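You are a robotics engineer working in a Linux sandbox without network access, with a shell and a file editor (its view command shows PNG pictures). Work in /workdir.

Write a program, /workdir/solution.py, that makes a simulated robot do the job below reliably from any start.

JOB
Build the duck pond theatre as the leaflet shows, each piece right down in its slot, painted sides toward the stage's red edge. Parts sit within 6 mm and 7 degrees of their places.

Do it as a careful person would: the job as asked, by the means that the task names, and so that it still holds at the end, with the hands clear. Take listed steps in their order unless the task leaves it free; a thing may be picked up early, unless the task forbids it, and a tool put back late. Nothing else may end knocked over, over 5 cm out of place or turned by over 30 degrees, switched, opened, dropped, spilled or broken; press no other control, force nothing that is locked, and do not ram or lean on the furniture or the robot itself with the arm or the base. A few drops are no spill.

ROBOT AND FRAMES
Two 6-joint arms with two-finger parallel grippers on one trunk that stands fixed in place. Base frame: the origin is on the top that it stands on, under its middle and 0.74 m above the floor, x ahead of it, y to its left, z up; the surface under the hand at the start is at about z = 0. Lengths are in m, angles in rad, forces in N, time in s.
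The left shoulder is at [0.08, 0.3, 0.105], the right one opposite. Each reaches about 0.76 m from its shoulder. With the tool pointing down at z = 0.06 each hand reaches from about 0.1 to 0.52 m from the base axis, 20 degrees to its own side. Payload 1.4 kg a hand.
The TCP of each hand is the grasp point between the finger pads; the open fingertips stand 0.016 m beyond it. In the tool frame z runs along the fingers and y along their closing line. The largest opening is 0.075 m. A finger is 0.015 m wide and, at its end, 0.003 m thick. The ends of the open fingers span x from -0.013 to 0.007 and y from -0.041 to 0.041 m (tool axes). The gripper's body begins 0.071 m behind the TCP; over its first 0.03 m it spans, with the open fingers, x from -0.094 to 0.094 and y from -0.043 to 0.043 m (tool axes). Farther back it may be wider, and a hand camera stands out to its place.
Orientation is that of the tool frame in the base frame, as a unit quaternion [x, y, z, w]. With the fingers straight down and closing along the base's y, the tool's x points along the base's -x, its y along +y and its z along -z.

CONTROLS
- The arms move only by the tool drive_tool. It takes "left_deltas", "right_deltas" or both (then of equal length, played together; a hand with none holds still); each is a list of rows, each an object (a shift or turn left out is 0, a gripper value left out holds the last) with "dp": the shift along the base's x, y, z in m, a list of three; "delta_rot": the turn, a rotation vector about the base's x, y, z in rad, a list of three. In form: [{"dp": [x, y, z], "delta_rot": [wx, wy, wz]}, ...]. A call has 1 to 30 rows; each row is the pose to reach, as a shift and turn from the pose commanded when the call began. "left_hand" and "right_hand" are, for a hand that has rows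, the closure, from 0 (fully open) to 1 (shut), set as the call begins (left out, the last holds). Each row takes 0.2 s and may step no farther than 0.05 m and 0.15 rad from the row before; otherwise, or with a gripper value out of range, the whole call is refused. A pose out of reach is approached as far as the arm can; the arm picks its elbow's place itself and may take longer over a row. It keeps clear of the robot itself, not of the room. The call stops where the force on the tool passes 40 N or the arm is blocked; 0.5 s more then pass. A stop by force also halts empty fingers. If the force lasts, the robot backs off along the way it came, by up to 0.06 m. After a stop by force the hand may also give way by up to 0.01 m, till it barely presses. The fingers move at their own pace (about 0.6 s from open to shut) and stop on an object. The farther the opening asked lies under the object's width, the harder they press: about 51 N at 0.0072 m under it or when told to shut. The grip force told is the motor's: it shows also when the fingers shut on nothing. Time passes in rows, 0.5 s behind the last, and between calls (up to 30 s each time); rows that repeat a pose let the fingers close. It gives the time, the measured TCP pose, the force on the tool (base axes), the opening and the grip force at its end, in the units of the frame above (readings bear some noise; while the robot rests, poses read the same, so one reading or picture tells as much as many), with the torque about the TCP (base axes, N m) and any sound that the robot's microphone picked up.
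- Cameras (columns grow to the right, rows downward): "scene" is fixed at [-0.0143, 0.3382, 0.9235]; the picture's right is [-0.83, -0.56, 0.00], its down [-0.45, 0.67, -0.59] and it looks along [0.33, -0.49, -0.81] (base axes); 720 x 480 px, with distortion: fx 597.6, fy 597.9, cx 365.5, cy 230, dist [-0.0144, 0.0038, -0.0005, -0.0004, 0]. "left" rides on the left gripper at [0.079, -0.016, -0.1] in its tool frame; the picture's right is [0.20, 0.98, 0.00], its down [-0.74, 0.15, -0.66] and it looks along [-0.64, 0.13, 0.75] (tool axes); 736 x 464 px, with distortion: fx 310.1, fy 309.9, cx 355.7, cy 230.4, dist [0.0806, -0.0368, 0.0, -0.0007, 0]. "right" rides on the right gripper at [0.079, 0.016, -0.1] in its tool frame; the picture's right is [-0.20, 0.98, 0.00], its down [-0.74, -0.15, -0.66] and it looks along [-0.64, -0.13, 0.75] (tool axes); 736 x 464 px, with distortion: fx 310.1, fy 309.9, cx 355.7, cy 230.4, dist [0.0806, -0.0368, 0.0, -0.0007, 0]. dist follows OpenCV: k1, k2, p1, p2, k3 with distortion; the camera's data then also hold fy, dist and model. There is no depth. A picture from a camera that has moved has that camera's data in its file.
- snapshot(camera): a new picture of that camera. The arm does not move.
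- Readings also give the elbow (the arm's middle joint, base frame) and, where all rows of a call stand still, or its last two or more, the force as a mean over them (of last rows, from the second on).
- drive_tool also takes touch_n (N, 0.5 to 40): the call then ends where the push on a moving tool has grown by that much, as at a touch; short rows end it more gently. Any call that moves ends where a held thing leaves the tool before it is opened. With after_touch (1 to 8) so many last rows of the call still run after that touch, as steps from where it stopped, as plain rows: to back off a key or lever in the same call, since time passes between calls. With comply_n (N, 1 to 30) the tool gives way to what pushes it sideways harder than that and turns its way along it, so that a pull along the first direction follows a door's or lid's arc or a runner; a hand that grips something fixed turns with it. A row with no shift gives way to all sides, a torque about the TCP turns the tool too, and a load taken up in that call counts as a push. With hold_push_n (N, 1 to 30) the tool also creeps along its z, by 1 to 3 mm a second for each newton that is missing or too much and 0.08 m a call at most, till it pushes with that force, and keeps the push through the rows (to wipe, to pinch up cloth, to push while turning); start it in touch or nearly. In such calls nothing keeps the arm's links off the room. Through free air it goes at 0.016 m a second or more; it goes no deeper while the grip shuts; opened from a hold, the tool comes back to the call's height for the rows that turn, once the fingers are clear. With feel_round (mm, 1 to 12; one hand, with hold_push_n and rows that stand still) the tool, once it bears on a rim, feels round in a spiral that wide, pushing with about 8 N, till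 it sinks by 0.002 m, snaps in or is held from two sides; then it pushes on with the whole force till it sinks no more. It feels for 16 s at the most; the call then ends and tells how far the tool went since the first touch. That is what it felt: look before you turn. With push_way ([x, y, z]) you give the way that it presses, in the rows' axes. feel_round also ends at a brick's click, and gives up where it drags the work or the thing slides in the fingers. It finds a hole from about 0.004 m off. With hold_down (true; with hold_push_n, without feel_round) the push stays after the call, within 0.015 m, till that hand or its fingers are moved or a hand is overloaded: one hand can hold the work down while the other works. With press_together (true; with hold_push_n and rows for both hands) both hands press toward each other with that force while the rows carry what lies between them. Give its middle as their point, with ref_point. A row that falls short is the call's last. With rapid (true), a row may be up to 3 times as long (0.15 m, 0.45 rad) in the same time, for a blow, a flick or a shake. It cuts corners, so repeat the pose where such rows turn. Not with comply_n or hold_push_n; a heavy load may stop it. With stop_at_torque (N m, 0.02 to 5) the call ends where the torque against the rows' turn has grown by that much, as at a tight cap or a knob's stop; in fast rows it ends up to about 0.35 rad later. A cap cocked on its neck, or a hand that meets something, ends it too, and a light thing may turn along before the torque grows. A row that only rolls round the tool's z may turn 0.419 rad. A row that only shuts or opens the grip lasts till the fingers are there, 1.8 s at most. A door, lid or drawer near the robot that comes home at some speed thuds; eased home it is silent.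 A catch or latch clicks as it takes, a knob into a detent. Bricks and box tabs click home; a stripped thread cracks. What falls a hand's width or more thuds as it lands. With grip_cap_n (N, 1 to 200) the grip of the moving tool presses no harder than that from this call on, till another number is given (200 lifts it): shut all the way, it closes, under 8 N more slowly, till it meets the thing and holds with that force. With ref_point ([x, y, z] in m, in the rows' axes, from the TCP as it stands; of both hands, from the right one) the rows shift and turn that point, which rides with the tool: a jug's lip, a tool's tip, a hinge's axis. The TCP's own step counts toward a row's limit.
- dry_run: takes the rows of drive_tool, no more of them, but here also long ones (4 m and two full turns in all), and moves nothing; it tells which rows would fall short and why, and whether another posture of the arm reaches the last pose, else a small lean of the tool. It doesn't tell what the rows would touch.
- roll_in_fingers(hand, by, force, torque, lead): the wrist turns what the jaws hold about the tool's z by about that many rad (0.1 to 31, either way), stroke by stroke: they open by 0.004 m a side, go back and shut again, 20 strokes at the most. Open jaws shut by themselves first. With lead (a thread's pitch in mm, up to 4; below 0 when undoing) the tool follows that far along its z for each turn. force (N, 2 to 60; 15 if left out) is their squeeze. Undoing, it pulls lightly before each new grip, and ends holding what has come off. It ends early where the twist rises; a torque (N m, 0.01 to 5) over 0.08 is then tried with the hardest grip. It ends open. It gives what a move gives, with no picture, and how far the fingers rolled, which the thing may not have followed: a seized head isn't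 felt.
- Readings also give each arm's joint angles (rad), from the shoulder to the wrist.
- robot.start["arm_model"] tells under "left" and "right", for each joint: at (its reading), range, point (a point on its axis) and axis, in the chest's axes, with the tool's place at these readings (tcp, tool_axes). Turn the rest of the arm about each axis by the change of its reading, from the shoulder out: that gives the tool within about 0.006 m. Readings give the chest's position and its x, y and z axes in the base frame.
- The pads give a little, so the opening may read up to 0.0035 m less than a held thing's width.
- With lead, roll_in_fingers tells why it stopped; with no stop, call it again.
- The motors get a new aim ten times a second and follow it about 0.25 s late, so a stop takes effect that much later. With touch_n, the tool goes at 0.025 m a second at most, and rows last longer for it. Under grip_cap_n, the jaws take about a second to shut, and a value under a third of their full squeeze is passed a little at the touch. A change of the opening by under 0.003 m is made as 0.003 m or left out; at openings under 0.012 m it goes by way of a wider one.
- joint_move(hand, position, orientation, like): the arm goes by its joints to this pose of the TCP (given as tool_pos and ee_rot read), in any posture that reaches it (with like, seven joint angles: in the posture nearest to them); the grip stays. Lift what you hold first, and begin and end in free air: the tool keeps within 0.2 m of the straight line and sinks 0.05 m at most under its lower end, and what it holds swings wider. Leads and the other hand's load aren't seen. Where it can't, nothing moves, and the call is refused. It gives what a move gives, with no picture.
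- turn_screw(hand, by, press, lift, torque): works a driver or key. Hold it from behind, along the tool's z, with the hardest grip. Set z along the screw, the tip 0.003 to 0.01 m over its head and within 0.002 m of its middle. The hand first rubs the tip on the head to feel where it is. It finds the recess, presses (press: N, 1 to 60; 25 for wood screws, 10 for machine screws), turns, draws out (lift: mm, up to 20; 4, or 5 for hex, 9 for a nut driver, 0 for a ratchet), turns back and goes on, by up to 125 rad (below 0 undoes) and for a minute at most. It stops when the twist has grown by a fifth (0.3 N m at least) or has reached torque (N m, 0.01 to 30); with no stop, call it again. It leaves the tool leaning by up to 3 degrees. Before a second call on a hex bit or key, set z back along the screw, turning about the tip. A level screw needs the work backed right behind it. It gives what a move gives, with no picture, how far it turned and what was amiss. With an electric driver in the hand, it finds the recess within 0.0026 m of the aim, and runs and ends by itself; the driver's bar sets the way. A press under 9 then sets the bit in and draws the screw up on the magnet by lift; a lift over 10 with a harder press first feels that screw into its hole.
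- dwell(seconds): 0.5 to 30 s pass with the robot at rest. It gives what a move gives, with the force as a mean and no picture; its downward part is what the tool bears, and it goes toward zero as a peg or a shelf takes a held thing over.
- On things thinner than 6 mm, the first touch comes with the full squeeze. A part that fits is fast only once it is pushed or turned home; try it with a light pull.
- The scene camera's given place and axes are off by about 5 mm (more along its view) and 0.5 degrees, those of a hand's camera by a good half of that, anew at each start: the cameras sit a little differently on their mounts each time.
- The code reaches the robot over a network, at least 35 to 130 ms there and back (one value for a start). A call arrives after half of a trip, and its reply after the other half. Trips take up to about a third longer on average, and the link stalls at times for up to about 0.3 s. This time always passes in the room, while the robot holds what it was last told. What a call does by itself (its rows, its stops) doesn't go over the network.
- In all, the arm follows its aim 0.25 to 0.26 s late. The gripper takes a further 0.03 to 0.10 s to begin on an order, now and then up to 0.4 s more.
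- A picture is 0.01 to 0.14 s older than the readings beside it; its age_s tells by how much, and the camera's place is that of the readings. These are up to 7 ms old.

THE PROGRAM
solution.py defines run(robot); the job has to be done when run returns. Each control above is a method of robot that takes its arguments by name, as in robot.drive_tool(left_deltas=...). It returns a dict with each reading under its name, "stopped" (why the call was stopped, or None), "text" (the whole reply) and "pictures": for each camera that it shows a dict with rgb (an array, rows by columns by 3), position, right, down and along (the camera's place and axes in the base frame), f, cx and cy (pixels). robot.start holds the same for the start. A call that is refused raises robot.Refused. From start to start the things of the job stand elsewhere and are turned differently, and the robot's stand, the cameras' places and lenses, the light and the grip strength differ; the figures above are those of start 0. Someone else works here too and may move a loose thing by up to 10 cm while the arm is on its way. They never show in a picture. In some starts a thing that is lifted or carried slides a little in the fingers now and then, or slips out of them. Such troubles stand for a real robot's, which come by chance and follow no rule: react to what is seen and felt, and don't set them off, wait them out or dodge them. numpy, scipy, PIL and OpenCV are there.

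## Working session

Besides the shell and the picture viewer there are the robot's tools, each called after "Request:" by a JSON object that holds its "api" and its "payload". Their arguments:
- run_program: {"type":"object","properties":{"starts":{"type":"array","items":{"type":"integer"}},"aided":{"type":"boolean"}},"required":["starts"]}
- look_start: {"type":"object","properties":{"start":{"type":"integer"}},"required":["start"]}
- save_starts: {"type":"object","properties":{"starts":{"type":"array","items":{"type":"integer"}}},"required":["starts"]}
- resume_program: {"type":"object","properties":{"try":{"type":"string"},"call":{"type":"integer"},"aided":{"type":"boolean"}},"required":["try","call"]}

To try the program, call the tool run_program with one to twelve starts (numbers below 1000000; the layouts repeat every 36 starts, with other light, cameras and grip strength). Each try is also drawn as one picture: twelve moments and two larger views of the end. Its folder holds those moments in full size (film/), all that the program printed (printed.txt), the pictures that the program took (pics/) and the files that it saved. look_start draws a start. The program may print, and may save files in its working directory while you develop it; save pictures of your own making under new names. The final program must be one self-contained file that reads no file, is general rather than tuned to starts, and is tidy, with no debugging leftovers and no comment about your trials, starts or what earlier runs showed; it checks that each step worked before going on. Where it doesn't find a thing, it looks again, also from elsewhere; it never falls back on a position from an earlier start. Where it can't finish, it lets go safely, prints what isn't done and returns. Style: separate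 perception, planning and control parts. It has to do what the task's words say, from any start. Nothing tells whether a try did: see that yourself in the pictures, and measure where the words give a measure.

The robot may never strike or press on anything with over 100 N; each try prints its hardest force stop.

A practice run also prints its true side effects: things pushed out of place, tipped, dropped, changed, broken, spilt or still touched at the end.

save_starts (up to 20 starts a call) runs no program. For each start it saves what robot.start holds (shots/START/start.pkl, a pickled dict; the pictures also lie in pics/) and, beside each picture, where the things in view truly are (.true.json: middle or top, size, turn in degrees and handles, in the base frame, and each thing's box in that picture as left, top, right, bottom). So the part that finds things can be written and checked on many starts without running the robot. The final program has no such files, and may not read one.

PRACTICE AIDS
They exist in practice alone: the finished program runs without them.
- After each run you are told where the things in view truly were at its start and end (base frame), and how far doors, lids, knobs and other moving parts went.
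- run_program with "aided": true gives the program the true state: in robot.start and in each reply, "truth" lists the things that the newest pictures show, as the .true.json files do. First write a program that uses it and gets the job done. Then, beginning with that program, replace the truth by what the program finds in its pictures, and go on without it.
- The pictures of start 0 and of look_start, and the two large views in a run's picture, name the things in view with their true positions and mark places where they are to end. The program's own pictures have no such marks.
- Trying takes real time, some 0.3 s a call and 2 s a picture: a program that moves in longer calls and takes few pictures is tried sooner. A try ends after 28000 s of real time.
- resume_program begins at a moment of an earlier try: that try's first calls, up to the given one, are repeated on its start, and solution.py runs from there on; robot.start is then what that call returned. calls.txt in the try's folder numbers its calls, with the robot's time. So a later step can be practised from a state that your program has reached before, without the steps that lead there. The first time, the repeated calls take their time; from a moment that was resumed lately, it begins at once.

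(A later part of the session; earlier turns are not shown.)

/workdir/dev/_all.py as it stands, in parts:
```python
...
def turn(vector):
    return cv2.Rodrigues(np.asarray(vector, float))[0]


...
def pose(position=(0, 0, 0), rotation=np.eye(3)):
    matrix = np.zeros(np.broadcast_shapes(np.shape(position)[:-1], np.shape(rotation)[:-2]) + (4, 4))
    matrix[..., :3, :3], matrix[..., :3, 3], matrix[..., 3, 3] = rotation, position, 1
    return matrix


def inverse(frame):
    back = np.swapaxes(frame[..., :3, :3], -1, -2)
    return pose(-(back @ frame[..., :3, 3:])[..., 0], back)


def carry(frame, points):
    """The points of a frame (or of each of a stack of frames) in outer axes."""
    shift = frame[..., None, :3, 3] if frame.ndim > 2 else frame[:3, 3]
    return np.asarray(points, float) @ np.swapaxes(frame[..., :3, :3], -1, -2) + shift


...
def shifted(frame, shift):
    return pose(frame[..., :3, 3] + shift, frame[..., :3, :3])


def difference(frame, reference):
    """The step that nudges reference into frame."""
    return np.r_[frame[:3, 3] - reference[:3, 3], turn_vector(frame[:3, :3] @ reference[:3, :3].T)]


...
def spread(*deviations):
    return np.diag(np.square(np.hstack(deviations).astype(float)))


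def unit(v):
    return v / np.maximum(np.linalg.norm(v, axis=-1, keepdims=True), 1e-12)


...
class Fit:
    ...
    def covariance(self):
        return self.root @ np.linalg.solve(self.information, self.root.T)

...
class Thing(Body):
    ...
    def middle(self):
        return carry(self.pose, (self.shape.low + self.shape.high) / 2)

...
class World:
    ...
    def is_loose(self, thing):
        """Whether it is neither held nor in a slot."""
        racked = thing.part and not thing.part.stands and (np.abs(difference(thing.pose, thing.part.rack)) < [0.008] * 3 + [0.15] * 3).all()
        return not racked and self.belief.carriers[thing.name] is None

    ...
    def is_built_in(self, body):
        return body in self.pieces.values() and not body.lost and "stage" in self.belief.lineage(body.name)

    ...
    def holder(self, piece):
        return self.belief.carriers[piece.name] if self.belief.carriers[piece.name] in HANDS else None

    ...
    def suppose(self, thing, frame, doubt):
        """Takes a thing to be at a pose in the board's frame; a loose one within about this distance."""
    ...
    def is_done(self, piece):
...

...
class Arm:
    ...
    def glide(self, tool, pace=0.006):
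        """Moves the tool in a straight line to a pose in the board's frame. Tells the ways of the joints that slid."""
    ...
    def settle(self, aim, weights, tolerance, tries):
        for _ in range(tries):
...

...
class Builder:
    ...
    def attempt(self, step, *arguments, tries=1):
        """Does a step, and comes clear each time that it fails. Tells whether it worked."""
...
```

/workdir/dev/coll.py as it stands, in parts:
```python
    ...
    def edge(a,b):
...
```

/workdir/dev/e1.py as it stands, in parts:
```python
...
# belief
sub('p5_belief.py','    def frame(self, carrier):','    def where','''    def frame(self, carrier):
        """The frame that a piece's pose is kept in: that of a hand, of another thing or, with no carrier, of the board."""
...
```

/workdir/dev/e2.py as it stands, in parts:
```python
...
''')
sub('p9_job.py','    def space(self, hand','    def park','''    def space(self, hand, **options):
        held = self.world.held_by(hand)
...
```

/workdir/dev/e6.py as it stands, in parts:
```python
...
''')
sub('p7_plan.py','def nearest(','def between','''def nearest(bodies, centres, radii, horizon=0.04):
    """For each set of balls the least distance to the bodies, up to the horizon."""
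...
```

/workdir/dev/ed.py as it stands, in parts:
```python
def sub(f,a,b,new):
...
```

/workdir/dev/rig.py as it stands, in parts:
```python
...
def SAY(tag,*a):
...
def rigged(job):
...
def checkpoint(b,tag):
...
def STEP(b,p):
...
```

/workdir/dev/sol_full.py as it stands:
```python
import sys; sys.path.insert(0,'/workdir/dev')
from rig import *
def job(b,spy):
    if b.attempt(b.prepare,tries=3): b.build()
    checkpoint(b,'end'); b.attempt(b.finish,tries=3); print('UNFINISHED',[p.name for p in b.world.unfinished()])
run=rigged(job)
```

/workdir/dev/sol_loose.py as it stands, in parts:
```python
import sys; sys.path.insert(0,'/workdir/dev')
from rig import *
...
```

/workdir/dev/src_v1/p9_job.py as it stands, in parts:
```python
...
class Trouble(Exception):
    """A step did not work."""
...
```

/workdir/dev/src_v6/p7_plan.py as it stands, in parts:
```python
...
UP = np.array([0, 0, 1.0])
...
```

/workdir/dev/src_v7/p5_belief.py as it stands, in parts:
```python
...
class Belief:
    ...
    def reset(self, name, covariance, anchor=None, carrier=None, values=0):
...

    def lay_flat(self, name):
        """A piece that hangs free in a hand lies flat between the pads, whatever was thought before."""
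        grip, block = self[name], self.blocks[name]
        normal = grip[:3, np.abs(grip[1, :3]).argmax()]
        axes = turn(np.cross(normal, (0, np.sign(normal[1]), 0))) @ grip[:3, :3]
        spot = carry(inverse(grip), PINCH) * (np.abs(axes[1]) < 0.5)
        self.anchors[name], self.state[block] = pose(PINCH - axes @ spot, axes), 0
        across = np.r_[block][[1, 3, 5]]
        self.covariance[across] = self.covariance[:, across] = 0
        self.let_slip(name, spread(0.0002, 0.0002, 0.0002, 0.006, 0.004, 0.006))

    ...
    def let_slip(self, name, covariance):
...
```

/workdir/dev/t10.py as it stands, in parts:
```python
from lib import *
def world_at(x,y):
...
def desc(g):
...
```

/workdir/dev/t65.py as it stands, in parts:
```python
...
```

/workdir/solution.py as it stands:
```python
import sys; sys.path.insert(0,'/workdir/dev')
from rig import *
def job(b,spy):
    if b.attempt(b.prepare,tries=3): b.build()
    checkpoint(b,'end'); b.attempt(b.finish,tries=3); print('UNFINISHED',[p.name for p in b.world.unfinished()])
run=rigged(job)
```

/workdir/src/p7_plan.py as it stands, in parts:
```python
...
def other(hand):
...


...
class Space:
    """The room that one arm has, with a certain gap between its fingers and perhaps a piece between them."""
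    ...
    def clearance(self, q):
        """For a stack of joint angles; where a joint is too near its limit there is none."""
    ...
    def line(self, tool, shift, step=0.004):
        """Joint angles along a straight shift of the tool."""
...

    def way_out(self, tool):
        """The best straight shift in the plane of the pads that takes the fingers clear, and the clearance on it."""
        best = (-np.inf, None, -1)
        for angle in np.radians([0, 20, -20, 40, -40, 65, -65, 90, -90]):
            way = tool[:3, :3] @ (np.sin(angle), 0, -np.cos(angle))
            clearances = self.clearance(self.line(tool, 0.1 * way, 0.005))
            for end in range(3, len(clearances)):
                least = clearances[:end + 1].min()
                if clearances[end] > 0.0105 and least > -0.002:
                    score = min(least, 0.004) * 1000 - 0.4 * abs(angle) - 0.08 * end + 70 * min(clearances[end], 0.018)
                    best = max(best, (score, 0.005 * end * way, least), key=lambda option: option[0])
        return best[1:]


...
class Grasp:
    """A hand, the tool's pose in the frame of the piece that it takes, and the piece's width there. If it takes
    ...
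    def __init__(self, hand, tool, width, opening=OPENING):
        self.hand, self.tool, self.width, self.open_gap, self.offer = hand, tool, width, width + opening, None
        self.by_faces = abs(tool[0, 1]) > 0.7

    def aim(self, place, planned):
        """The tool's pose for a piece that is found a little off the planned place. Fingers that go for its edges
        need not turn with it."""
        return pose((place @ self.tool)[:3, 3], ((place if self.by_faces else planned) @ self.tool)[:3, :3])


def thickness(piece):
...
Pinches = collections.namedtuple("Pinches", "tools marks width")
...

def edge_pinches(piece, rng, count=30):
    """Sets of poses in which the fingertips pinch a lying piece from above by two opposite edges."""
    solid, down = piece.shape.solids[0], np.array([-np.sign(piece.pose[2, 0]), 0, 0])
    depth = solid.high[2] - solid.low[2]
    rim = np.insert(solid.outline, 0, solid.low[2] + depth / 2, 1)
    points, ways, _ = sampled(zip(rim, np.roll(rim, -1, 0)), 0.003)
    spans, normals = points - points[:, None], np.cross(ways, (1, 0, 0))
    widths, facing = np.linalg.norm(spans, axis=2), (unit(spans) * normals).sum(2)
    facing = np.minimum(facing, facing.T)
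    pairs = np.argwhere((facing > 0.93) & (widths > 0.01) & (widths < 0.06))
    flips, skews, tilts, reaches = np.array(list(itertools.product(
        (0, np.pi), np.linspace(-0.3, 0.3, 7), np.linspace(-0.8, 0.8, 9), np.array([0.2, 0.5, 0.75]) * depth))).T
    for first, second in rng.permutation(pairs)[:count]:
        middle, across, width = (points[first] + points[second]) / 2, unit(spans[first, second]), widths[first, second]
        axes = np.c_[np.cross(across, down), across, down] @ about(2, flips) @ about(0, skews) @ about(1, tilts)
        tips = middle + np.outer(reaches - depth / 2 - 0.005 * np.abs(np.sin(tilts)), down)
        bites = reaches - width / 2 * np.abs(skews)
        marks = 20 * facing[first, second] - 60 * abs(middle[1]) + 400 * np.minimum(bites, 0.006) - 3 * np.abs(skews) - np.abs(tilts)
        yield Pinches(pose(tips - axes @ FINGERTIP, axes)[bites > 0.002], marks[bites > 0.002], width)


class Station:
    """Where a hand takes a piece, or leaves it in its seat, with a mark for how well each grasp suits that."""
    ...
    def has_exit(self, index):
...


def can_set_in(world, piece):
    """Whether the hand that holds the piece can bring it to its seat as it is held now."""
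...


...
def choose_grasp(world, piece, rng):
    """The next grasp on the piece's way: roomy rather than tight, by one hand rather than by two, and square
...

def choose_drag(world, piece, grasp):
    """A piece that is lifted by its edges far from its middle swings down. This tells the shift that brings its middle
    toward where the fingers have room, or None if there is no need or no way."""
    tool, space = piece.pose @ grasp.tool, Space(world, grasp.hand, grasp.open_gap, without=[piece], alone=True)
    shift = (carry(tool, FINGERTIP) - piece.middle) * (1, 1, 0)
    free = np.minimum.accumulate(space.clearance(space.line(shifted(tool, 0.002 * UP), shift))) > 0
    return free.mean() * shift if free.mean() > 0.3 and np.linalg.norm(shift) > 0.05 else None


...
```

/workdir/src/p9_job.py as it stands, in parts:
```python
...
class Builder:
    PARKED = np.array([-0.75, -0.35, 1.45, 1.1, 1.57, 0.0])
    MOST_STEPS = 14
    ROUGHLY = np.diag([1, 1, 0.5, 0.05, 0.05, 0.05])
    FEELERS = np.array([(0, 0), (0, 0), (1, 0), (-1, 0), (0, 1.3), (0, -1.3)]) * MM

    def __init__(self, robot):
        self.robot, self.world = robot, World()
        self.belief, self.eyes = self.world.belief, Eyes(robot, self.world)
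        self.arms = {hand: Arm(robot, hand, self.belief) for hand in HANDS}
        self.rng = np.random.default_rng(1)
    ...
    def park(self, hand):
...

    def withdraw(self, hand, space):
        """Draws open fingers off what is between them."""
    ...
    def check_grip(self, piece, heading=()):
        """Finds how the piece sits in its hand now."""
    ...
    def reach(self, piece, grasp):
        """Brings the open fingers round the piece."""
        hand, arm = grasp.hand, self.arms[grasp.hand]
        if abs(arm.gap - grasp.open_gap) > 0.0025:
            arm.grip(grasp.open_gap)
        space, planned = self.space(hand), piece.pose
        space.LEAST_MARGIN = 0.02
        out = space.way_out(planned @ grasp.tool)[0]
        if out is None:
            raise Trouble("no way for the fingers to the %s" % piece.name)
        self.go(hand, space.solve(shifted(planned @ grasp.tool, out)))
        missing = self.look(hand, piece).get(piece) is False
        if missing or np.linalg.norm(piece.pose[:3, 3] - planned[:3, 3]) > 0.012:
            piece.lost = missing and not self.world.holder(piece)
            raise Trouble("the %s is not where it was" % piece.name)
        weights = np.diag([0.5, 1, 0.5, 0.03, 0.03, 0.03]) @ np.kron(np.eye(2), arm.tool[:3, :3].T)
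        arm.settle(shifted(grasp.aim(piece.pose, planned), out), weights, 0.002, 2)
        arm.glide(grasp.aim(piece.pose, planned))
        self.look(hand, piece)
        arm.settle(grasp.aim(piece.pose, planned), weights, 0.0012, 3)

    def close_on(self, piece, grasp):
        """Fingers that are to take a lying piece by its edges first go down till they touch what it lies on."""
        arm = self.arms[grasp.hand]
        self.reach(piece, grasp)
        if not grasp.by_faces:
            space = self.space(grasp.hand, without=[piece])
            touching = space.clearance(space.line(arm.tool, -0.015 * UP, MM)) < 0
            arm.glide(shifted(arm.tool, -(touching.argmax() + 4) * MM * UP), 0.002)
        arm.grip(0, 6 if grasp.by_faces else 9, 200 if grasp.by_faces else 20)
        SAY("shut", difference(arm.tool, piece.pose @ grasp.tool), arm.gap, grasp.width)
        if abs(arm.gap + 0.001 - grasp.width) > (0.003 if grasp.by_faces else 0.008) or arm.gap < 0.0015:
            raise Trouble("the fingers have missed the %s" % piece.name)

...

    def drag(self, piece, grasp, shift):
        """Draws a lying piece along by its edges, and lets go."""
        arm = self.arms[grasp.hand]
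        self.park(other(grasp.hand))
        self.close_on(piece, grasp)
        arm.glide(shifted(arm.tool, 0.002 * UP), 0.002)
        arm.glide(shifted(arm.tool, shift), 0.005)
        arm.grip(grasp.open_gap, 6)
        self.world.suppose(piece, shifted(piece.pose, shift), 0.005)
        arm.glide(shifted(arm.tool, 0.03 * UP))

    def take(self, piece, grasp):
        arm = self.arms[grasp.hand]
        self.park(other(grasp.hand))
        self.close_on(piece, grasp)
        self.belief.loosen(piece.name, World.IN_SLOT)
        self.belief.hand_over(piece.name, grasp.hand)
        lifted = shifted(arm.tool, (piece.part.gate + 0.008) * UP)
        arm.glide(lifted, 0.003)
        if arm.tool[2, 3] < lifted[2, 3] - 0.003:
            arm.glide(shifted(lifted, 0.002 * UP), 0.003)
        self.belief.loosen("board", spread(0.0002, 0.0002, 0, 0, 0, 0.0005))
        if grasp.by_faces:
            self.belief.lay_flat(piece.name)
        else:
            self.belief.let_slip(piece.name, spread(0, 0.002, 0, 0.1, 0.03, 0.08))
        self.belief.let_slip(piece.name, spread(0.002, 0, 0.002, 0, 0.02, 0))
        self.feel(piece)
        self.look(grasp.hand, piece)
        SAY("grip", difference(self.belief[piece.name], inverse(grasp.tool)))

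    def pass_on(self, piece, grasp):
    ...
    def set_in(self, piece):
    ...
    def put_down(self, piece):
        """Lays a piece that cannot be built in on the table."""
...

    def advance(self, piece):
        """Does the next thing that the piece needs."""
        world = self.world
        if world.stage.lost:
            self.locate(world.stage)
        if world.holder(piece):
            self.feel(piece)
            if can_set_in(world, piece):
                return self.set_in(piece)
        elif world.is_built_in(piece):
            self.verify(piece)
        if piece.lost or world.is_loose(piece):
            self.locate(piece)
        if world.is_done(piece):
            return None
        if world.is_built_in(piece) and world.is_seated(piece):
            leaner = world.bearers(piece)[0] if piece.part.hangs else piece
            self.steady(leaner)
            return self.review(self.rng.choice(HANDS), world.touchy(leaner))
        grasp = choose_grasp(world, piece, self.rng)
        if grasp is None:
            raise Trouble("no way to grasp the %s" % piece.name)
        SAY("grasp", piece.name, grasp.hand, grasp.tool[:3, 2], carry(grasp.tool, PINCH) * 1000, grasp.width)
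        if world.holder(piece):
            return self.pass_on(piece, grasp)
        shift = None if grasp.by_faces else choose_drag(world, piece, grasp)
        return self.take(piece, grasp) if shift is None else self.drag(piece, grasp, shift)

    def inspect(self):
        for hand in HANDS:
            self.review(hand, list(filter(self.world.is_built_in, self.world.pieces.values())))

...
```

```bash
cd /workdir; python3 - <<'E'
import cv2,glob,numpy as np
ims=[]
for st in (334,370,442):
    f=sorted(glob.glob('runs/027_start%d/film/*.png'%st)); a,b=cv2.imread(f[0]),cv2.imread(f[-1]); print(a.shape)
    c=np.dstack([cv2.cvtColor(a,6),cv2.cvtColor(b,6),cv2.cvtColor(b,6)])
    h,w=c.shape[:2]; ims.append(cv2.resize(c[:int(h*.62),int(w*.08):int(w*.68)],None,fx=1.5,fy=1.5))
cv2.imwrite('pics/a.png',np.hstack(ims))
E
```

```text
(400, 640, 3)
(400, 640, 3)
(400, 640, 3)
```

View /workdir/pics/a.png

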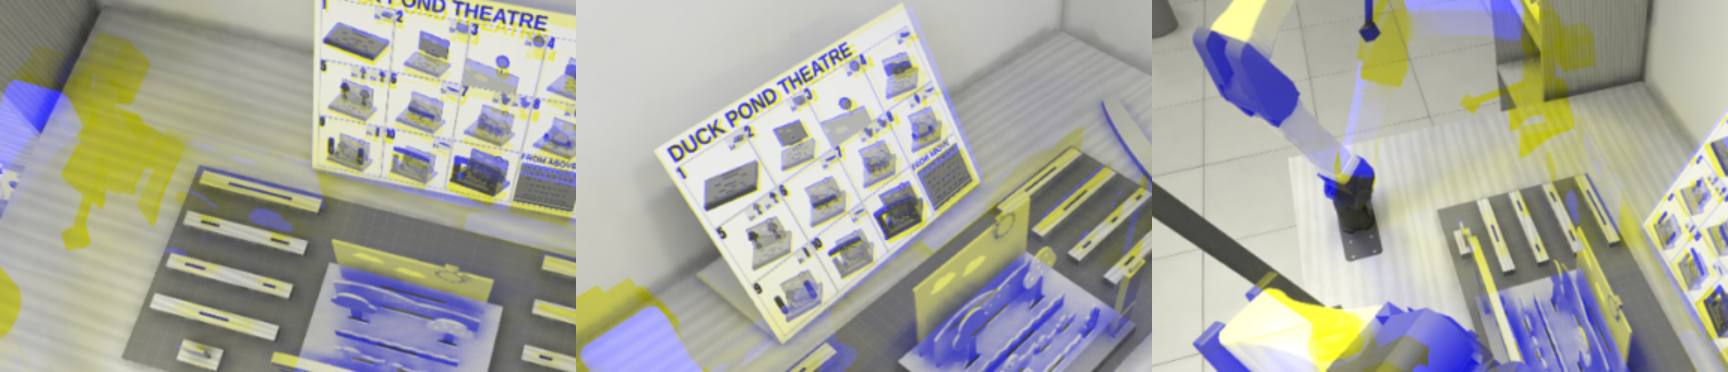

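```bash
cd /workdir; cp -r src dev/src_v8; cat dev/ed.py; cat > /tmp/e.py <<'E'
import sys; sys.path.insert(0,'/workdir/dev')
from ed import *
rep('p5_belief.py','''    def lay_flat(self, name):
        """A piece that hangs free in a hand lies flat between the pads, whatever was thought before."""
        grip, block = self[name], self.blocks[name]
        normal = grip[:3, np.abs(grip[1, :3]).argmax()]
        axes = turn(np.cross(normal, (0, np.sign(normal[1]), 0))) @ grip[:3, :3]
        spot = carry(inverse(grip), PINCH) * (np.abs(axes[1]) < 0.5)
''','''    def lay_flat(self, name, point, normal):
        """A piece that hangs free in a hand has this plane of it midway between the pads, whatever was thought before."""
        grip, block = self[name], self.blocks[name]
        across, spot = grip[:3, :3] @ normal, carry(inverse(grip), PINCH)
        axes = turn(np.cross(across, (0, np.sign(across[1]), 0))) @ grip[:3, :3]
        spot -= (spot - point) @ normal * normal
''')
rep('p5_belief.py','''        across = np.r_[block][[1, 3, 5]]
        self.covariance[across] = self.covariance[:, across] = 0
''','''        bound = np.r_[block][[1, 3, 5]]
        self.covariance[bound] = self.covariance[:, bound] = 0
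''')
rep('p7_plan.py','''        self.by_faces = abs(tool[0, 1]) > 0.7

''','''        self.by_faces = abs(tool[0, 1]) > 0.7

    @property
    def plane(self):
        """A point and the normal of the plane that lies midway between the pinched sides of the piece."""
        return (np.zeros(3), np.eye(3)[0]) if self.by_faces else (carry(self.tool, FINGERTIP), unit(self.tool[:3, 1] * (0, 1, 1)))

''')
rep('p7_plan.py','''    def way_out(self, tool):
''','''    def depth(self, tool):
        """How far the tool can sink before it touches, up to 0.015 m."""
        return MM * np.cumprod(self.clearance(self.line(tool, -0.015 * UP, MM)) > 0).sum()

    def way_out(self, tool):
''')
rep('p7_plan.py','def edge_pinches(piece, rng, count=30):','def edge_pinches(piece, rng, count=130):')
rep('p7_plan.py','''        marks = 20 * facing[first, second] - 60 * abs(middle[1]) + 400 * np.minimum(bites, 0.006) - 3 * np.abs(skews) - np.abs(tilts)
''','''        marks = 100 * facing[first, second] - 120 * abs(middle[1]) + 600 * np.minimum(bites, 0.008) - 6 * np.abs(skews) - 3 * np.abs(tilts)
''')
rep('p7_plan.py','''def choose_drag(''','''def choose_shove(world, piece, grasp):
    """A finger that comes to stand on a step beside a lying piece barely reaches its edge. This tells the least shift
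    along the closing line after which the fingers sink well deeper, or None."""
    tool, space = piece.pose @ grasp.tool, Space(world, grasp.hand, grasp.open_gap, without=[piece], alone=True)
    shifts = np.outer(sorted(range(-16, 17, 2), key=abs), unit(tool[:3, 1] * (1, 1, 0))) * MM
    return next((shift for shift in shifts if space.depth(shifted(tool, shift)) > space.depth(tool) + 0.005), None)


def choose_drag(''')
rep('p9_job.py','''    def close_on(self, piece, grasp):
        """Fingers that are to take a lying piece by its edges first go down till they touch what it lies on."""
        arm = self.arms[grasp.hand]
        self.reach(piece, grasp)
        if not grasp.by_faces:
            space = self.space(grasp.hand, without=[piece])
            touching = space.clearance(space.line(arm.tool, -0.015 * UP, MM)) < 0
            arm.glide(shifted(arm.tool, -(touching.argmax() + 4) * MM * UP), 0.002)
''','''    def close_on(self, piece, grasp):
        arm = self.arms[grasp.hand]
        self.reach(piece, grasp)
''')
rep('p9_job.py','''        """Brings the open fingers round the piece."""''','''        """Brings the open fingers round the piece; round the edges of a lying one, down to what it lies on."""''')
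rep('p9_job.py','''        arm.settle(grasp.aim(piece.pose, planned), weights, 0.0012, 3)
''','''        arm.settle(grasp.aim(piece.pose, planned), weights, 0.0012, 3)
        if not grasp.by_faces:
            arm.glide(shifted(arm.tool, -(self.space(hand, without=[piece]).depth(arm.tool) + 0.006) * UP), 0.002)
''')
rep('p9_job.py','''    def drag(self, piece, grasp, shift):''','''    def shove(self, piece, grasp, shift):
        """Pushes a lying piece sideways with one of the open fingers."""
        arm, slack = self.arms[grasp.hand], 0.7 * Grasp.OPENING * unit(shift)
        self.park(other(grasp.hand))
        self.reach(piece, grasp)
        arm.glide(shifted(arm.tool, shift + slack - 0.005 * UP), 0.002)
        SAY("shoved", difference(arm.tool, piece.pose @ grasp.tool), shift * 1000)
        self.world.suppose(piece, shifted(piece.pose, shift), 0.005)
        arm.glide(shifted(arm.tool, 0.03 * UP - slack))

    def drag(self, piece, grasp, shift):''')
rep('p9_job.py','''        if grasp.by_faces:
            self.belief.lay_flat(piece.name)
        else:
            self.belief.let_slip(piece.name, spread(0, 0.002, 0, 0.1, 0.03, 0.08))
''','''        self.belief.lay_flat(piece.name, *grasp.plane)
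        if not grasp.by_faces:
            self.belief.let_slip(piece.name, spread(0.002, 0.001, 0.003, 0.06, 0.04, 0.06))
''')
rep('p9_job.py','''        self.belief.lay_flat(piece.name)
        self.withdraw(giver''','''        self.belief.lay_flat(piece.name, *grasp.plane)
        self.withdraw(giver''')
rep('p9_job.py','''        grasp = choose_grasp(world, piece, self.rng)
        if grasp is None:
            raise Trouble("no way to grasp the %s" % piece.name)
        SAY("grasp", piece.name, grasp.hand, grasp.tool[:3, 2], carry(grasp.tool, PINCH) * 1000, grasp.width)
        if world.holder(piece):
            return self.pass_on(piece, grasp)
        shift = None if grasp.by_faces else choose_drag(world, piece, grasp)
        return self.take(piece, grasp) if shift is None else self.drag(piece, grasp, shift)
''','''        grasp = self.plan_grasp(piece)
        SAY("grasp", piece.name, grasp.hand, grasp.tool[:3, 2], carry(grasp.tool, PINCH) * 1000, grasp.width)
        if world.holder(piece):
            return self.pass_on(piece, grasp)
        for choose, slide in () if grasp.by_faces else ((choose_shove, self.shove), (choose_drag, self.drag)):
            if (shift := choose(world, piece, grasp)) is not None:
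                return slide(piece, grasp, shift)
        return self.take(piece, grasp)
''')
rep('p9_job.py','''    def advance(self, piece):''','''    def plan_grasp(self, piece):
        """The next grasp. Where there is none for a held piece, looks at it anew, and at last lays it down."""
        for _ in range(3 if self.world.holder(piece) else 1):
            if grasp := choose_grasp(self.world, piece, self.rng):
                return grasp
            if self.world.holder(piece):
                self.check_grip(piece)
        if self.world.holder(piece):
            self.put_down(piece)
        raise Trouble("no way to grasp the %s" % piece.name)

    def advance(self, piece):''')
E
python3 /tmp/e.py; grep -n "lay_flat" src/*.py; cat dev/sol_loose.py; cat > dev/t76.py <<'E'
from t65 import *
w=world_at(.327,-.11); w.leaflet.lost=False; w.suppose(w.leaflet,pose((.2425,0,0),w.leaflet.rests[0]),.001)
for k,p in w.pieces.items():
    if k!='arch': w.belief.reset(k,w.IN_SLOT,p.part.seat,'stage')
p=w.pieces['arch']
for x,z,v in ((227.2,10.3,(111.8,0,140.7)),(227.1,11.7,(103.4,0,147.3)),(227.7,7.1,(124.4,0,130)),(236.3,7.5,(-122.6,-4.6,-127.6))):
    R=Rotation.from_rotvec(np.radians(v)).as_matrix(); f0=pose(np.array([x,-174,z])*MM-R@((p.shape.low+p.shape.high)/2),R)
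    for rep in range(2):
        f=f0; out=[]; t=time.time()
        for k in range(4):
            w.suppose(p,f,.001); g=choose_grasp(w,p,rng)
            if g is None: out.append('NONE'); continue
            s=choose_shove(w,p,g); kind='shove'
            if s is None: s=choose_drag(w,p,g); kind='drag'
            out.append('%s %s %s'%(desc(g),g.tool[:3,2].round(1),None if s is None else (kind,(s*1000).round())))
            if s is None: break
            f=shifted(f,s)
            if kind=='shove': R=Rotation.from_rotvec(np.radians((127.3,0,127.3))).as_matrix(); f=pose(p.middle*(1,1,0)+s+(0,0,.0065)-R@((p.shape.low+p.shape.high)/2),R)
        print(x,z,' | '.join(out),'%.0fs'%(time.time()-t),flush=True)
E
cd dev; time python3 t76.py
```

```text
def sub(f,a,b,new):
    f='/workdir/src/'+f; s=open(f).read(); i=s.index(a); j=s.index(b,i+1) if b else len(s); open(f,'w').write(s[:i]+new+s[j:])
def rep(f,a,b):
    f='/workdir/src/'+f; s=open(f).read(); assert s.count(a)==1,(s.count(a),a); open(f,'w').write(s.replace(a,b))
src/p5_belief.py:137:    def lay_flat(self, name, point, normal):
src/p9_job.py:269:        self.belief.lay_flat(piece.name, *grasp.plane)
src/p9_job.py:286:        self.belief.lay_flat(piece.name, *grasp.plane)
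import sys; sys.path.insert(0,'/workdir/dev')
from rig import *
N=int(os.getcwd().split('start')[-1])
PLAN={0:('apple tree','table'),1:('mother duck','seat'),2:('left pillar','rack'),3:('first duckling','seat'),4:('long wave','rack'),5:('right reed','rack')}
def job(b,spy):
    if not b.attempt(b.prepare,tries=3): return
    w=b.world
    if N in PLAN:
        name,where=PLAN[N]; p=w.pieces[name]; STEP(b,p); b.advance(p); arm=b.arms[w.holder(p)]
        if where=='table': b.put_down(p)
        else:
            if where=='seat':
                while not can_set_in(w,p): b.advance(p)
                b.bring(p); arm=b.arms[w.holder(p)]
            arm.glide(shifted(arm.tool,(-0.02,0.01,0.02))); arm.grip(0.03,6); arm.grip(0,6)
        for k in range(7):
            STEP(b,p); b.attempt(b.advance,p)
            if w.is_done(p): break
        print('done',w.is_done(p))
    else:
        p=w.pieces['arch']
        for k in range(5):
            STEP(b,p); b.attempt(b.advance,p)
            if w.holder(p) and can_set_in(w,p): print('ready'); b.check_grip(p); break
    checkpoint(b,'end'); b.attempt(b.finish,tries=3)
run=rigged(job)
227.2 10.3 r+0 t -45 (  46,  21) [-1.  -0.2 -0.2] None 9s
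227.2 10.3 r+0 t +41 (  49,  20) [-1.   0.2 -0.2] None 9s
227.1 11.7 NONE | NONE | NONE | NONE 33s
227.1 11.7 NONE | NONE | NONE | NONE 31s
227.7 7.1 r+0 t+180 (  47,  19) [-1.  0.  0.] ('shove', array([10., -1.,  0.])) | r+0 t-106 (  77,  16) [-1.  -0.2  0.1] ('shove', array([ 4., -1., -0.])) | r+0 t+177 (  47,  18) [-1.   0.   0.1] None 21s
227.7 7.1 r+0 t+180 (  49,  19) [-1.  0.  0.] ('shove', array([10.,  0.,  0.])) | r+0 t-104 (  70,  16) [-1.  -0.2  0. ] ('drag', array([ -1., -29.,   0.])) | r+0 t +96 (  47,  19) [-0.9  0.4  0. ] None 23s
236.3 7.5 r+0 t-122 (  59,  17) [-1.  -0.2  0.1] ('drag', array([  3., -53.,   0.])) | r+0 t +89 (  18,  19) [-1.   0.2 -0. ] None 13s
236.3 7.5 r+0 t-122 (  59,  17) [-1.  -0.2  0.1] ('drag', array([  3., -53.,   0.])) | r+0 t+109 (   1,  18) [-1.   0.2  0.1] None 14s
real	2m33.707s
user	2m32.900s
sys	0m0.585s
```

```bash
cd /workdir; cat > /tmp/e.py <<'E'
import sys; sys.path.insert(0,'/workdir/dev')
from ed import *
sub('p7_plan.py','def choose_shove(','def choose_drag(','''def bites_well(world, piece, grasp):
    """Whether both fingers get half way down the edges of a lying piece before one stands on something."""
    tool, space = piece.pose @ grasp.tool, Space(world, grasp.hand, grasp.open_gap, without=[piece], alone=True)
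    tips = carry(shifted(tool, -space.depth(tool) * UP), FINGERTIP + np.outer((1, -1), (0, grasp.width / 2, 0)))
    return (carry(inverse(piece.pose), tips)[:, 0] * piece.pose[2, 0] < 0).all()


def choose_shove(world, piece, rng):
    """For a piece that lies beside a step: a grasp of its edges, and the least shift along the closing line
    after which the fingers sink well deeper. None if there is no such."""
    options = []
    for pinches, hand in itertools.product(list(edge_pinches(piece, rng)), HANDS):
        station = Station(world, piece, hand, pinches, 0.0005, 0, False)
        marks = pinches.marks + station.marks
        options += [(marks[k], station, k, Grasp(hand, pinches.tools[k], pinches.width)) for k in np.flatnonzero(np.isfinite(marks))]
    for _, station, k, grasp in sorted(options, key=lambda option: -option[0])[:80]:
        tool, space = station.tools[k], Space(world, grasp.hand, grasp.open_gap, without=[piece], alone=True)
        shifts, depth = np.outer(sorted(range(-16, 17, 2), key=abs), unit(tool[:3, 1] * (1, 1, 0))) * MM, space.depth(tool)
        for shift in shifts:
            if space.depth(shifted(tool, shift)) > depth + 0.005 and space.depth(shifted(tool, 1.6 * shift)) and station.has_exit(k):
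                return grasp, shift
    return None


''')
sub('p9_job.py','    def plan_grasp(self, piece):','    def advance(self, piece):','''    def pick_up(self, piece):
        """Takes a piece. One that has to be taken by its edges may first be slid to where the fingers get a better hold."""
        grasp = choose_grasp(self.world, piece, self.rng)
        if self.world.is_loose(piece) and not (grasp and (grasp.by_faces or bites_well(self.world, piece, grasp))):
            if shove := choose_shove(self.world, piece, self.rng):
                return self.shove(piece, *shove)
        if grasp is None:
            raise Trouble("no way to grasp the %s" % piece.name)
        shift = None if grasp.by_faces else choose_drag(self.world, piece, grasp)
        return self.take(piece, grasp) if shift is None else self.drag(piece, grasp, shift)

    def change_hands(self, piece):
        """Where the other hand finds no way to take the piece, looks at it anew, and at last lays it down."""
        for _ in range(3):
            if grasp := choose_grasp(self.world, piece, self.rng):
                return self.pass_on(piece, grasp)
            self.check_grip(piece)
        return self.put_down(piece)

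''')
sub('p9_job.py','''        grasp = self.plan_grasp(piece)''','''    def inspect(self):''','''        return self.pick_up(piece)

''')
rep('p9_job.py','''            if can_set_in(world, piece):
                return self.set_in(piece)
        elif world.is_built_in(piece):''','''            return self.set_in(piece) if can_set_in(world, piece) else self.change_hands(piece)
        if world.is_built_in(piece):''')
rep('p9_job.py','''        hand, arm = grasp.hand, self.arms[grasp.hand]
        if abs(arm.gap - grasp.open_gap)''','''        hand, arm = grasp.hand, self.arms[grasp.hand]
        SAY("grasp", piece.name, grasp.hand, grasp.tool[:3, 2], carry(grasp.tool, PINCH) * 1000, grasp.width)
        if abs(arm.gap - grasp.open_gap)''')
E
python3 /tmp/e.py; cat > dev/t76.py <<'E'
from t65 import *
w=world_at(.327,-.11); w.leaflet.lost=False; w.suppose(w.leaflet,pose((.2425,0,0),w.leaflet.rests[0]),.001)
for k,p in w.pieces.items():
    if k!='arch': w.belief.reset(k,w.IN_SLOT,p.part.seat,'stage')
p=w.pieces['arch']
for x,z,v in ((227.2,10.3,(111.8,0,140.7)),(227.3,10.3,(107.4,0,144.4)),(227.7,7.1,(124.4,0,130)),(231,6.6,(127.3,0,127.3))):
    R=Rotation.from_rotvec(np.radians(v)).as_matrix(); f0=pose(np.array([x,-174,z])*MM-R@((p.shape.low+p.shape.high)/2),R)
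    for rep in range(2):
        f=f0; out=[]; t=time.time()
        for k in range(4):
            w.suppose(p,f,.001); g=choose_grasp(w,p,rng); s=None
            if not (g and bites_well(w,p,g)) and (sh:=choose_shove(w,p,rng)): g,s=sh; kind='shove'
            if g is None: out.append('NONE'); break
            if s is None: s=choose_drag(w,p,g); kind='drag'
            out.append('%s %s %s %s'%(desc(g),g.tool[:3,2].round(1),bites_well(w,p,g),None if s is None else (kind,(s*1000).round())))
            if s is None: break
            f=shifted(f,s)
            if kind=='shove': R=Rotation.from_rotvec(np.radians((127.3,0,127.3))).as_matrix(); f=pose(p.middle*(1,1,0)+s+(0,0,.0065)-R@((p.shape.low+p.shape.high)/2),R)
        print(x,z,' | '.join(out),'%.0fs'%(time.time()-t),flush=True)
E
cd dev; time python3 t76.py
```

```text
227.2 10.3 r+0 t -45 (  46,  21) [-1.  -0.2 -0.2] False None 14s
227.2 10.3 r+0 t +76 ( 119,  17) [-0.8  0.6 -0.2] False ('shove', array([12.,  2., -0.])) | r+0 t-176 (  57,  18) [-1.  -0.   0.1] True ('drag', array([ -1., -53.,  -0.])) | r+0 t+100 (  22,  18) [-0.9  0.4  0.1] True None 27s
227.3 10.3 NONE 12s
227.3 10.3 NONE 12s
227.7 7.1 r+0 t+180 (  51,  18) [-1.  0.  0.] False ('shove', array([10., -1.,  0.])) | r+0 t-103 (  49,  17) [-1.  -0.2  0. ] True None 19s
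227.7 7.1 r+0 t+180 (  47,  19) [-1.  0.  0.] False ('shove', array([10., -1.,  0.])) | r+0 t-108 (  47,  17) [-1.  -0.2  0.1] True ('shove', array([ 4., -1., -0.])) | r+0 t+178 (  62,  17) [-1.   0.   0.1] True ('drag', array([ -1., -58.,  -0.])) | r+0 t+119 (   1,  19) [-1.   0.2  0.1] True None 39s
231 6.6 r+0 t+180 (  38,  18) [-1.  0.  0.] False ('shove', array([ 8., -3., -0.])) | r+0 t+111 (  52,  17) [-1.   0.2  0.1] True None 20s
231 6.6 r+0 t-102 (  46,  18) [-1.  -0.2  0. ] False ('shove', array([ 8., -2., -0.])) | r+0 t+111 (  52,  17) [-1.   0.2  0.1] True None 21s
real	2m44.429s
user	2m41.236s
sys	0m0.718s
```

```bash
cd /workdir; cat > /tmp/e.py <<'E'
import sys; sys.path.insert(0,'/workdir/dev')
from ed import *
sub('p7_plan.py','def choose_shove(','def choose_drag(','''def choose_shove(world, piece, rng):
    """For a piece that lies beside a step: open fingers over its edges, and the least shift along their closing line
    after which they sink well deeper. None if there is no such."""
    options = []
    for (tools, marks, width), hand in itertools.product(list(edge_pinches(piece, rng)), HANDS):
        tools = shifted(tools, 0.004 * piece.pose[2, :3])
        station = Station(world, piece, hand, Pinches(tools, marks, width), 0.0005, 0, False)
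        options += [(marks[k] + station.marks[k], station, k, Grasp(hand, tools[k], width)) for k in np.flatnonzero(np.isfinite(station.marks))]
    for _, station, k, grasp in sorted(options, key=lambda option: -option[0])[:120]:
        tool, space = station.tools[k], Space(world, grasp.hand, grasp.open_gap, without=[piece], alone=True)
        for way in np.outer((1, -1), unit(tool[:3, 1] * (1, 1, 0))):
            depths = np.array([space.depth(shifted(tool, step * way)) for step in np.arange(0, 0.025, 0.003)])
            for step in np.flatnonzero(depths[:-3] > depths[0] + 0.005)[:1]:
                if depths[:step + 4].all() and station.has_exit(k):
                    return grasp, 0.003 * step * way
    return None


''')
rep('p9_job.py','0.7 * Grasp.OPENING * unit(shift)','0.9 * Grasp.OPENING * unit(shift)')
rep('p9_job.py','MOST_STEPS = 14','MOST_STEPS = 24')
E
python3 /tmp/e.py; cd dev; time python3 t76.py
```

```text
227.2 10.3 r+0 t -45 (  46,  21) [-1.  -0.2 -0.2] False None 20s
227.2 10.3 r+0 t +61 (  47,  21) [-0.9  0.4 -0.2] False None 20s
227.3 10.3 NONE 20s
227.3 10.3 NONE 20s
227.7 7.1 r+0 t+180 (  51,  19) [-1.  0.  0.] False ('shove', array([ 9., -1.,  0.])) | r+0 t +96 (  68,  18) [-0.9  0.4  0. ] True ('drag', array([ -2., -68.,   0.])) | r+0 t+112 (  -8,  19) [-1.   0.2  0.1] False ('shove', array([ 3., -0.,  0.])) | r+0 t +97 (  19,  20) [-0.9  0.4  0.1] True None 39s
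227.7 7.1 r+0 t+180 (  46,  18) [-1.  0.  0.] False ('shove', array([12., -2.,  0.])) | r+0 t+176 (  50,  18) [-1.   0.   0.1] True None 22s
231 6.6 r+0 t +98 (  79,  17) [-0.9  0.4  0.1] False ('shove', array([6., 1., 0.])) | r+0 t+101 (  85,  17) [-0.8  0.6  0.1] True ('drag', array([ -3., -87.,   0.])) | r+0 t+100 (   6,  20) [-0.9  0.4  0.1] False ('shove', array([3., 1., 0.])) | r+0 t+106 (  -1,  19) [-0.8  0.5  0.2] True None 42s
231 6.6 r+0 t-105 (  56,  17) [-1.  -0.2  0.1] False ('shove', array([ 9., -2., -0.])) | r+0 t+177 (  47,  18) [-1.   0.   0.1] True None 20s
real	3m23.448s
user	3m19.829s
sys	0m0.678s
```

```bash
cd /workdir; cat > dev/t83.py <<'E'
from t65 import *
w=world_at(.327,-.11); w.leaflet.lost=False; w.suppose(w.leaflet,pose((.2425,0,0),w.leaflet.rests[0]),.001)
for k,p in w.pieces.items():
    if k!='arch': w.belief.reset(k,w.IN_SLOT,p.part.seat,'stage')
p=piece=w.pieces['arch']; world=w
for x,z,v in ((227.2,10.3,(111.8,0,140.7)),):
    R=Rotation.from_rotvec(np.radians(v)).as_matrix(); f0=pose(np.array([x,-174,z])*MM-R@((p.shape.low+p.shape.high)/2),R); w.suppose(p,f0,.001)
    options = []
    for (tools, marks, width), hand in itertools.product(list(edge_pinches(piece, rng)), HANDS):
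        tools = shifted(tools, 0.004 * piece.pose[2, :3])
        station = Station(world, piece, hand, Pinches(tools, marks, width), 0.0005, 0, False)
        options += [(marks[k] + station.marks[k], station, k, Grasp(hand, tools[k], width)) for k in np.flatnonzero(np.isfinite(station.marks))]
    print(len(options))
    for m, station, k, grasp in sorted(options, key=lambda option: -option[0])[::len(options)//40]:
        tool, space = station.tools[k], Space(world, grasp.hand, grasp.open_gap, without=[piece], alone=True)
        way=unit(tool[:3, 1] * (1, 1, 0)); way*=np.sign(way[0])
        depths = np.array([space.depth(shifted(tool, step * way)) for step in np.arange(0, 0.025, 0.003)])
        print(round(m,1),(carry(tool,FINGERTIP)*1000).round(),tool[:3,2].round(1),tool[:3,0].round(1),depths*1000,station.has_exit(k))
E
cd dev; python3 t83.py
```

```text
2295
103.4 [ 226. -175.   18.] [ 0.2 -0.  -1. ] [-0. -1. -0.] [3. 1. 0. 0. 0. 0. 0. 0. 0.] True
101.4 [ 226. -167.   20.] [ 0.2 -0.4 -0.9] [ 0.2  0.9 -0.4] [4. 2. 0. 0. 0. 0. 0. 0. 0.] True
100.6 [ 226. -162.   19.] [ 0.2 -0.2 -1. ] [-0.2 -1.   0.2] [4. 1. 0. 0. 0. 0. 0. 0. 0.] True
100.0 [ 226. -141.   18.] [ 0.2 -0.  -1. ] [ 0. -1.  0.] [3. 3. 0. 0. 0. 0. 0. 0. 0.] True
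99.4 [ 226. -191.   20.] [ 0.3  0.4 -0.9] [-0.  -0.9 -0.4] [3. 4. 0. 0. 0. 0. 0. 0. 0.] True
98.6 [ 225. -199.   21.] [ 0.1 -0.6 -0.8] [ 0.2  0.8 -0.5] [4. 3. 0. 0. 0. 0. 0. 0. 0.] True
97.9 [ 226. -146.   20.] [ 0.2 -0.4 -0.9] [-0.2 -0.9  0.4] [3. 0. 0. 0. 0. 0. 0. 0. 0.] True
97.3 [ 226. -162.   18.] [ 0.2 -0.  -1. ] [-0.3 -1.  -0.1] [3. 0. 0. 0. 0. 0. 0. 0. 0.] True
96.9 [ 226. -227.   14.] [ 0.1 -0.  -1. ] [-0.1  1.  -0. ] [ 2.  2.  2.  7. 11. 11. 11. 11. 11.] True
96.5 [ 225. -134.   20.] [ 0.3  0.4 -0.9] [-0.  -0.9 -0.4] [3. 3. 0. 0. 0. 0. 0. 0. 0.] True
95.9 [ 225. -132.   21.] [ 0.3 -0.6 -0.8] [-0.  -0.8  0.6] [2. 2. 0. 0. 0. 0. 0. 0. 0.] True
95.4 [ 225. -227.   19.] [ 0.2  0.2 -1. ] [ 0.1 -1.  -0.2] [ 3.  4.  4.  6. 10.  4.  0.  0.  0.] True
95.0 [ 225. -227.   20.] [ 0.2  0.4 -0.9] [ 0.1 -0.9 -0.4] [ 4.  4.  4.  8. 13. 13. 13.  8.  2.] True
94.7 [ 224. -222.   22.] [ 0.2 -0.7 -0.7] [ 0.2  0.7 -0.7] [2. 4. 4. 3. 0. 0. 0. 0. 0.] True
94.3 [ 226. -151.   18.] [ 0.2 -0.  -1. ] [ 0.4 -0.9  0.1] [3. 1. 0. 0. 0. 0. 0. 0. 0.] True
94.0 [ 225. -136.   21.] [ 0.3  0.5 -0.8] [-0.  -0.8 -0.6] [3. 3. 0. 0. 0. 0. 0. 0. 0.] True
93.8 [ 226. -228.   16.] [ 0.1  0.4 -0.9] [ 0.2 -0.9 -0.4] [ 3.  3.  3.  7. 11.  5.  0.  0.  0.] True
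93.5 [ 224. -104.   18.] [ 0.2  0.2 -1. ] [ 0.2 -1.  -0.1] [4. 4. 1. 0. 0. 0. 0. 0. 0.] True
93.2 [ 225. -222.   20.] [ 0.1  0.4 -0.9] [ 0.2 -0.9 -0.3] [4. 4. 4. 2. 0. 0. 0. 0. 0.] True
92.9 [ 225. -104.   16.] [ 0.1  0.4 -0.9] [ 0.2 -0.9 -0.3] [2. 0. 0. 0. 0. 0. 0. 0. 0.] True
92.6 [ 224. -111.   21.] [ 0.3 -0.7 -0.7] [ 0.1  0.7 -0.7] [3. 3. 2. 0. 0. 0. 0. 0. 0.] True
92.2 [224. -98.  20.] [ 0.2 -0.6 -0.8] [ 0.1  0.8 -0.6] [3. 3. 3. 0. 0. 0. 0. 0. 0.] True
91.8 [ 224. -266.   11.] [ 0.  0. -1.] [0.1 1.  0. ] [1. 1. 1. 6. 0. 0. 0. 0. 0.] True
91.3 [223. -90.  19.] [ 0.3 -0.4 -0.9] [-0.1  0.9 -0.4] [3. 3. 3. 1. 0. 0. 0. 0. 0.] True
90.9 [223. -98.  20.] [ 0.1  0.5 -0.8] [ 0.3 -0.8 -0.5] [4. 4. 3. 0. 0. 0. 0. 0. 0.] True
90.6 [ 224. -245.   18.] [ 0.2 -0.  -1. ] [-0.3 -1.  -0.1] [ 4.  4.  4.  4. 13. 13. 11.  6.  1.] True
90.3 [ 224. -263.   15.] [ 0.1  0.2 -1. ] [ 0.1 -1.  -0.2] [ 3.  3.  3.  8. 12. 12. 12. 12. 12.] True
90.0 [224. -85.  14.] [ 0.1 -0.2 -1. ] [ 0.1  1.  -0.2] [2. 1. 0. 0. 0. 0. 0. 0. 0.] True
89.7 [ 223. -263.   16.] [ 0.2 -0.4 -0.9] [-0.   0.9 -0.4] [ 2.  2.  2.  6. 11. 11. 11. 11. 11.] True
89.3 [ 224. -265.   13.] [ 0.1  0.4 -0.9] [-0.2 -0.9 -0.4] [ 1.  1.  1.  6. 10.  0.  0.  0.  0.] True
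89.0 [223. -77.  14.] [ 0.1  0.2 -1. ] [ 0.3 -1.  -0.1] [2. 2. 0. 0. 0. 0. 0. 0. 0.] True
88.6 [ 222. -284.   14.] [ 0.  -0.2 -1. ] [-0.1 -1.   0.2] [4. 4. 0. 0. 0. 0. 0. 0. 0.] True
88.3 [ 225. -237.   15.] [-0.  -0.1 -1. ] [ 0.3  0.9 -0.1] [5. 5. 6. 7. 0. 0. 0. 0. 0.] True
87.9 [223. -77.  17.] [ 0.2 -0.  -1. ] [-0.2 -1.  -0. ] [3. 3. 3. 0. 0. 0. 0. 0. 0.] True
87.4 [ 224. -237.   17.] [ 0.2  0.6 -0.8] [-0.2 -0.7 -0.6] [ 3.  5.  5.  5. 13. 14. 14. 14. 14.] True
86.8 [224. -84.  15.] [ 0.2  0.4 -0.9] [-0.1 -0.9 -0.4] [2. 2. 0. 0. 0. 0. 0. 0. 0.] True
86.1 [ 223. -274.   13.] [ 0.1 -0.6 -0.8] [-0.1  0.8 -0.6] [ 1.  1.  1.  5. 10. 10. 10. 10. 10.] True
84.9 [ 222. -274.   19.] [ 0.2  0.4 -0.9] [ 0.2 -0.9 -0.3] [ 4.  4.  4.  7. 13. 13. 13. 13. 13.] True
83.4 [222. -56.  14.] [ 0.2  0.2 -1. ] [0.1 1.  0.2] [1. 1. 1. 0. 0. 0. 0. 0. 0.] True
82.3 [222. -56.  15.] [ 0.2  0.6 -0.8] [-0.1 -0.8 -0.6] [1. 1. 1. 0. 0. 0. 0. 0. 0.] True
81.0 [222. -53.  15.] [-0.   0.4 -0.9] [0.2 0.9 0.4] [5. 5. 1. 0. 0. 0. 0. 0. 0.] True
```

```bash
cd /workdir; cat > /tmp/e.py <<'E'
import sys; sys.path.insert(0,'/workdir/dev')
from ed import *
rep('p7_plan.py','''        options += [(marks[k] + station.marks[k], station, k, Grasp(hand, tools[k], width)) for k in np.flatnonzero(np.isfinite(station.marks))]
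    for _, station, k, grasp in sorted(options, key=lambda option: -option[0])[:120]:
''','''        marks = 0.15 * marks + station.marks + 2 * np.abs(tools[:, 0, 2]) + rng.gumbel(size=len(marks)) / 2
        options += [(marks[k], station, k, Grasp(hand, tools[k], width)) for k in np.flatnonzero(np.isfinite(marks))]
    for _, station, k, grasp in sorted(options, key=lambda option: -option[0])[:400]:
''')
E
python3 /tmp/e.py; cd dev; time python3 t76.py
```

```text
227.2 10.3 r+0 t -84 (  53,  20) [-0.9 -0.4 -0. ] False ('shove', array([12.,  1.,  0.])) | r+0 t-120 (  70,  17) [-1.  -0.2  0.1] True ('drag', array([ -2., -57.,   0.])) | r+0 t +93 (  37,  19) [-0.8  0.6  0. ] True None 30s
227.2 10.3 r+0 t +74 (  80,  19) [-0.9  0.4 -0.1] False ('shove', array([12., -1.,  0.])) | r+0 t-120 (  49,  18) [-1.  -0.2  0.1] True None 26s
227.3 10.3 r+0 t +42 (  64,  21) [-1.   0.2 -0.2] False ('shove', array([ 9., -0.,  0.])) | r+0 t +92 (  79,  17) [-0.8  0.6  0. ] True ('drag', array([ -3., -81.,   0.])) | r+0 t+105 (   7,  20) [-0.9  0.4  0.1] False ('shove', array([6., 2., 0.])) | r+0 t+118 (   5,  19) [-1.   0.2  0.1] True None 38s
227.3 10.3 r+0 t -86 (  85,  19) [-0.9 -0.4 -0. ] False ('shove', array([11., -4.,  0.])) | r+0 t+112 (  49,  18) [-1.   0.2  0.1] True None 23s
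227.7 7.1 r+0 t +85 (  52,  19) [-1.   0.2 -0. ] False ('shove', array([ 9., -1.,  0.])) | r+0 t +97 (  82,  17) [-0.9  0.4  0. ] True ('drag', array([ -3., -82.,   0.])) | r+0 t +94 (  33,  19) [-0.8  0.6  0. ] False ('shove', array([3., 0., 0.])) | r+0 t +98 (  -2,  20) [-0.9  0.4  0.1] True None 39s
227.7 7.1 r+0 t +87 (  63,  18) [-1.   0.2 -0. ] False ('shove', array([ 9., -1.,  0.])) | r+0 t +96 (  68,  18) [-0.9  0.4  0. ] True ('drag', array([ -2., -68.,   0.])) | r+0 t+112 ( -12,  19) [-1.   0.2  0.1] False ('shove', array([ 3., -0.,  0.])) | r+0 t +92 (  19,  19) [-0.8  0.6  0. ] True None 39s
231 6.6 r+0 t-110 (  53,  18) [-0.8 -0.5  0.2] False ('shove', array([ 8., -3., -0.])) | r+0 t+177 (  65,  17) [-1.   0.   0.1] True ('drag', array([ -2., -61.,  -0.])) | r+0 t +97 (  19,  20) [-0.9  0.4  0.1] True None 25s
231 6.6 r+0 t-103 (  49,  17) [-1.  -0.2  0. ] False ('shove', array([ 9., -2., -0.])) | r+0 t+178 (  62,  17) [-1.   0.   0.1] True ('drag', array([ -1., -58.,  -0.])) | r+0 t+108 (   5,  18) [-1.   0.2  0.1] True None 27s
real	4m7.581s
user	4m5.119s
sys	0m0.984s
```

```bash
cd /workdir; cat > dev/sol_arch.py <<'E'
import sys; sys.path.insert(0,'/workdir/dev')
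from rig import *
def job(b,spy):
    if not b.attempt(b.prepare,tries=3): return
    w=b.world
    for name in ('hill','long wave','left pillar','right pillar','arch'):
        p=w.pieces[name]
        for k in range(14):
            STEP(b,p); b.attempt(b.advance,p)
            if w.is_done(p): break
    print('done',w.is_done(p),k+1)
    checkpoint(b,'end'); b.attempt(b.finish,tries=3)
run=rigged(job)
E
cp dev/sol_full.py solution.py; time python3 dev/fake.py 0 | tail -3; cp dev/sol_arch.py solution.py
```

```text
UNFINISHED []
calls 518 real 118 in calls 1 cpu 117 MB 201
rows 4218
real	1m58.252s
user	1m56.201s
sys	0m0.946s
```

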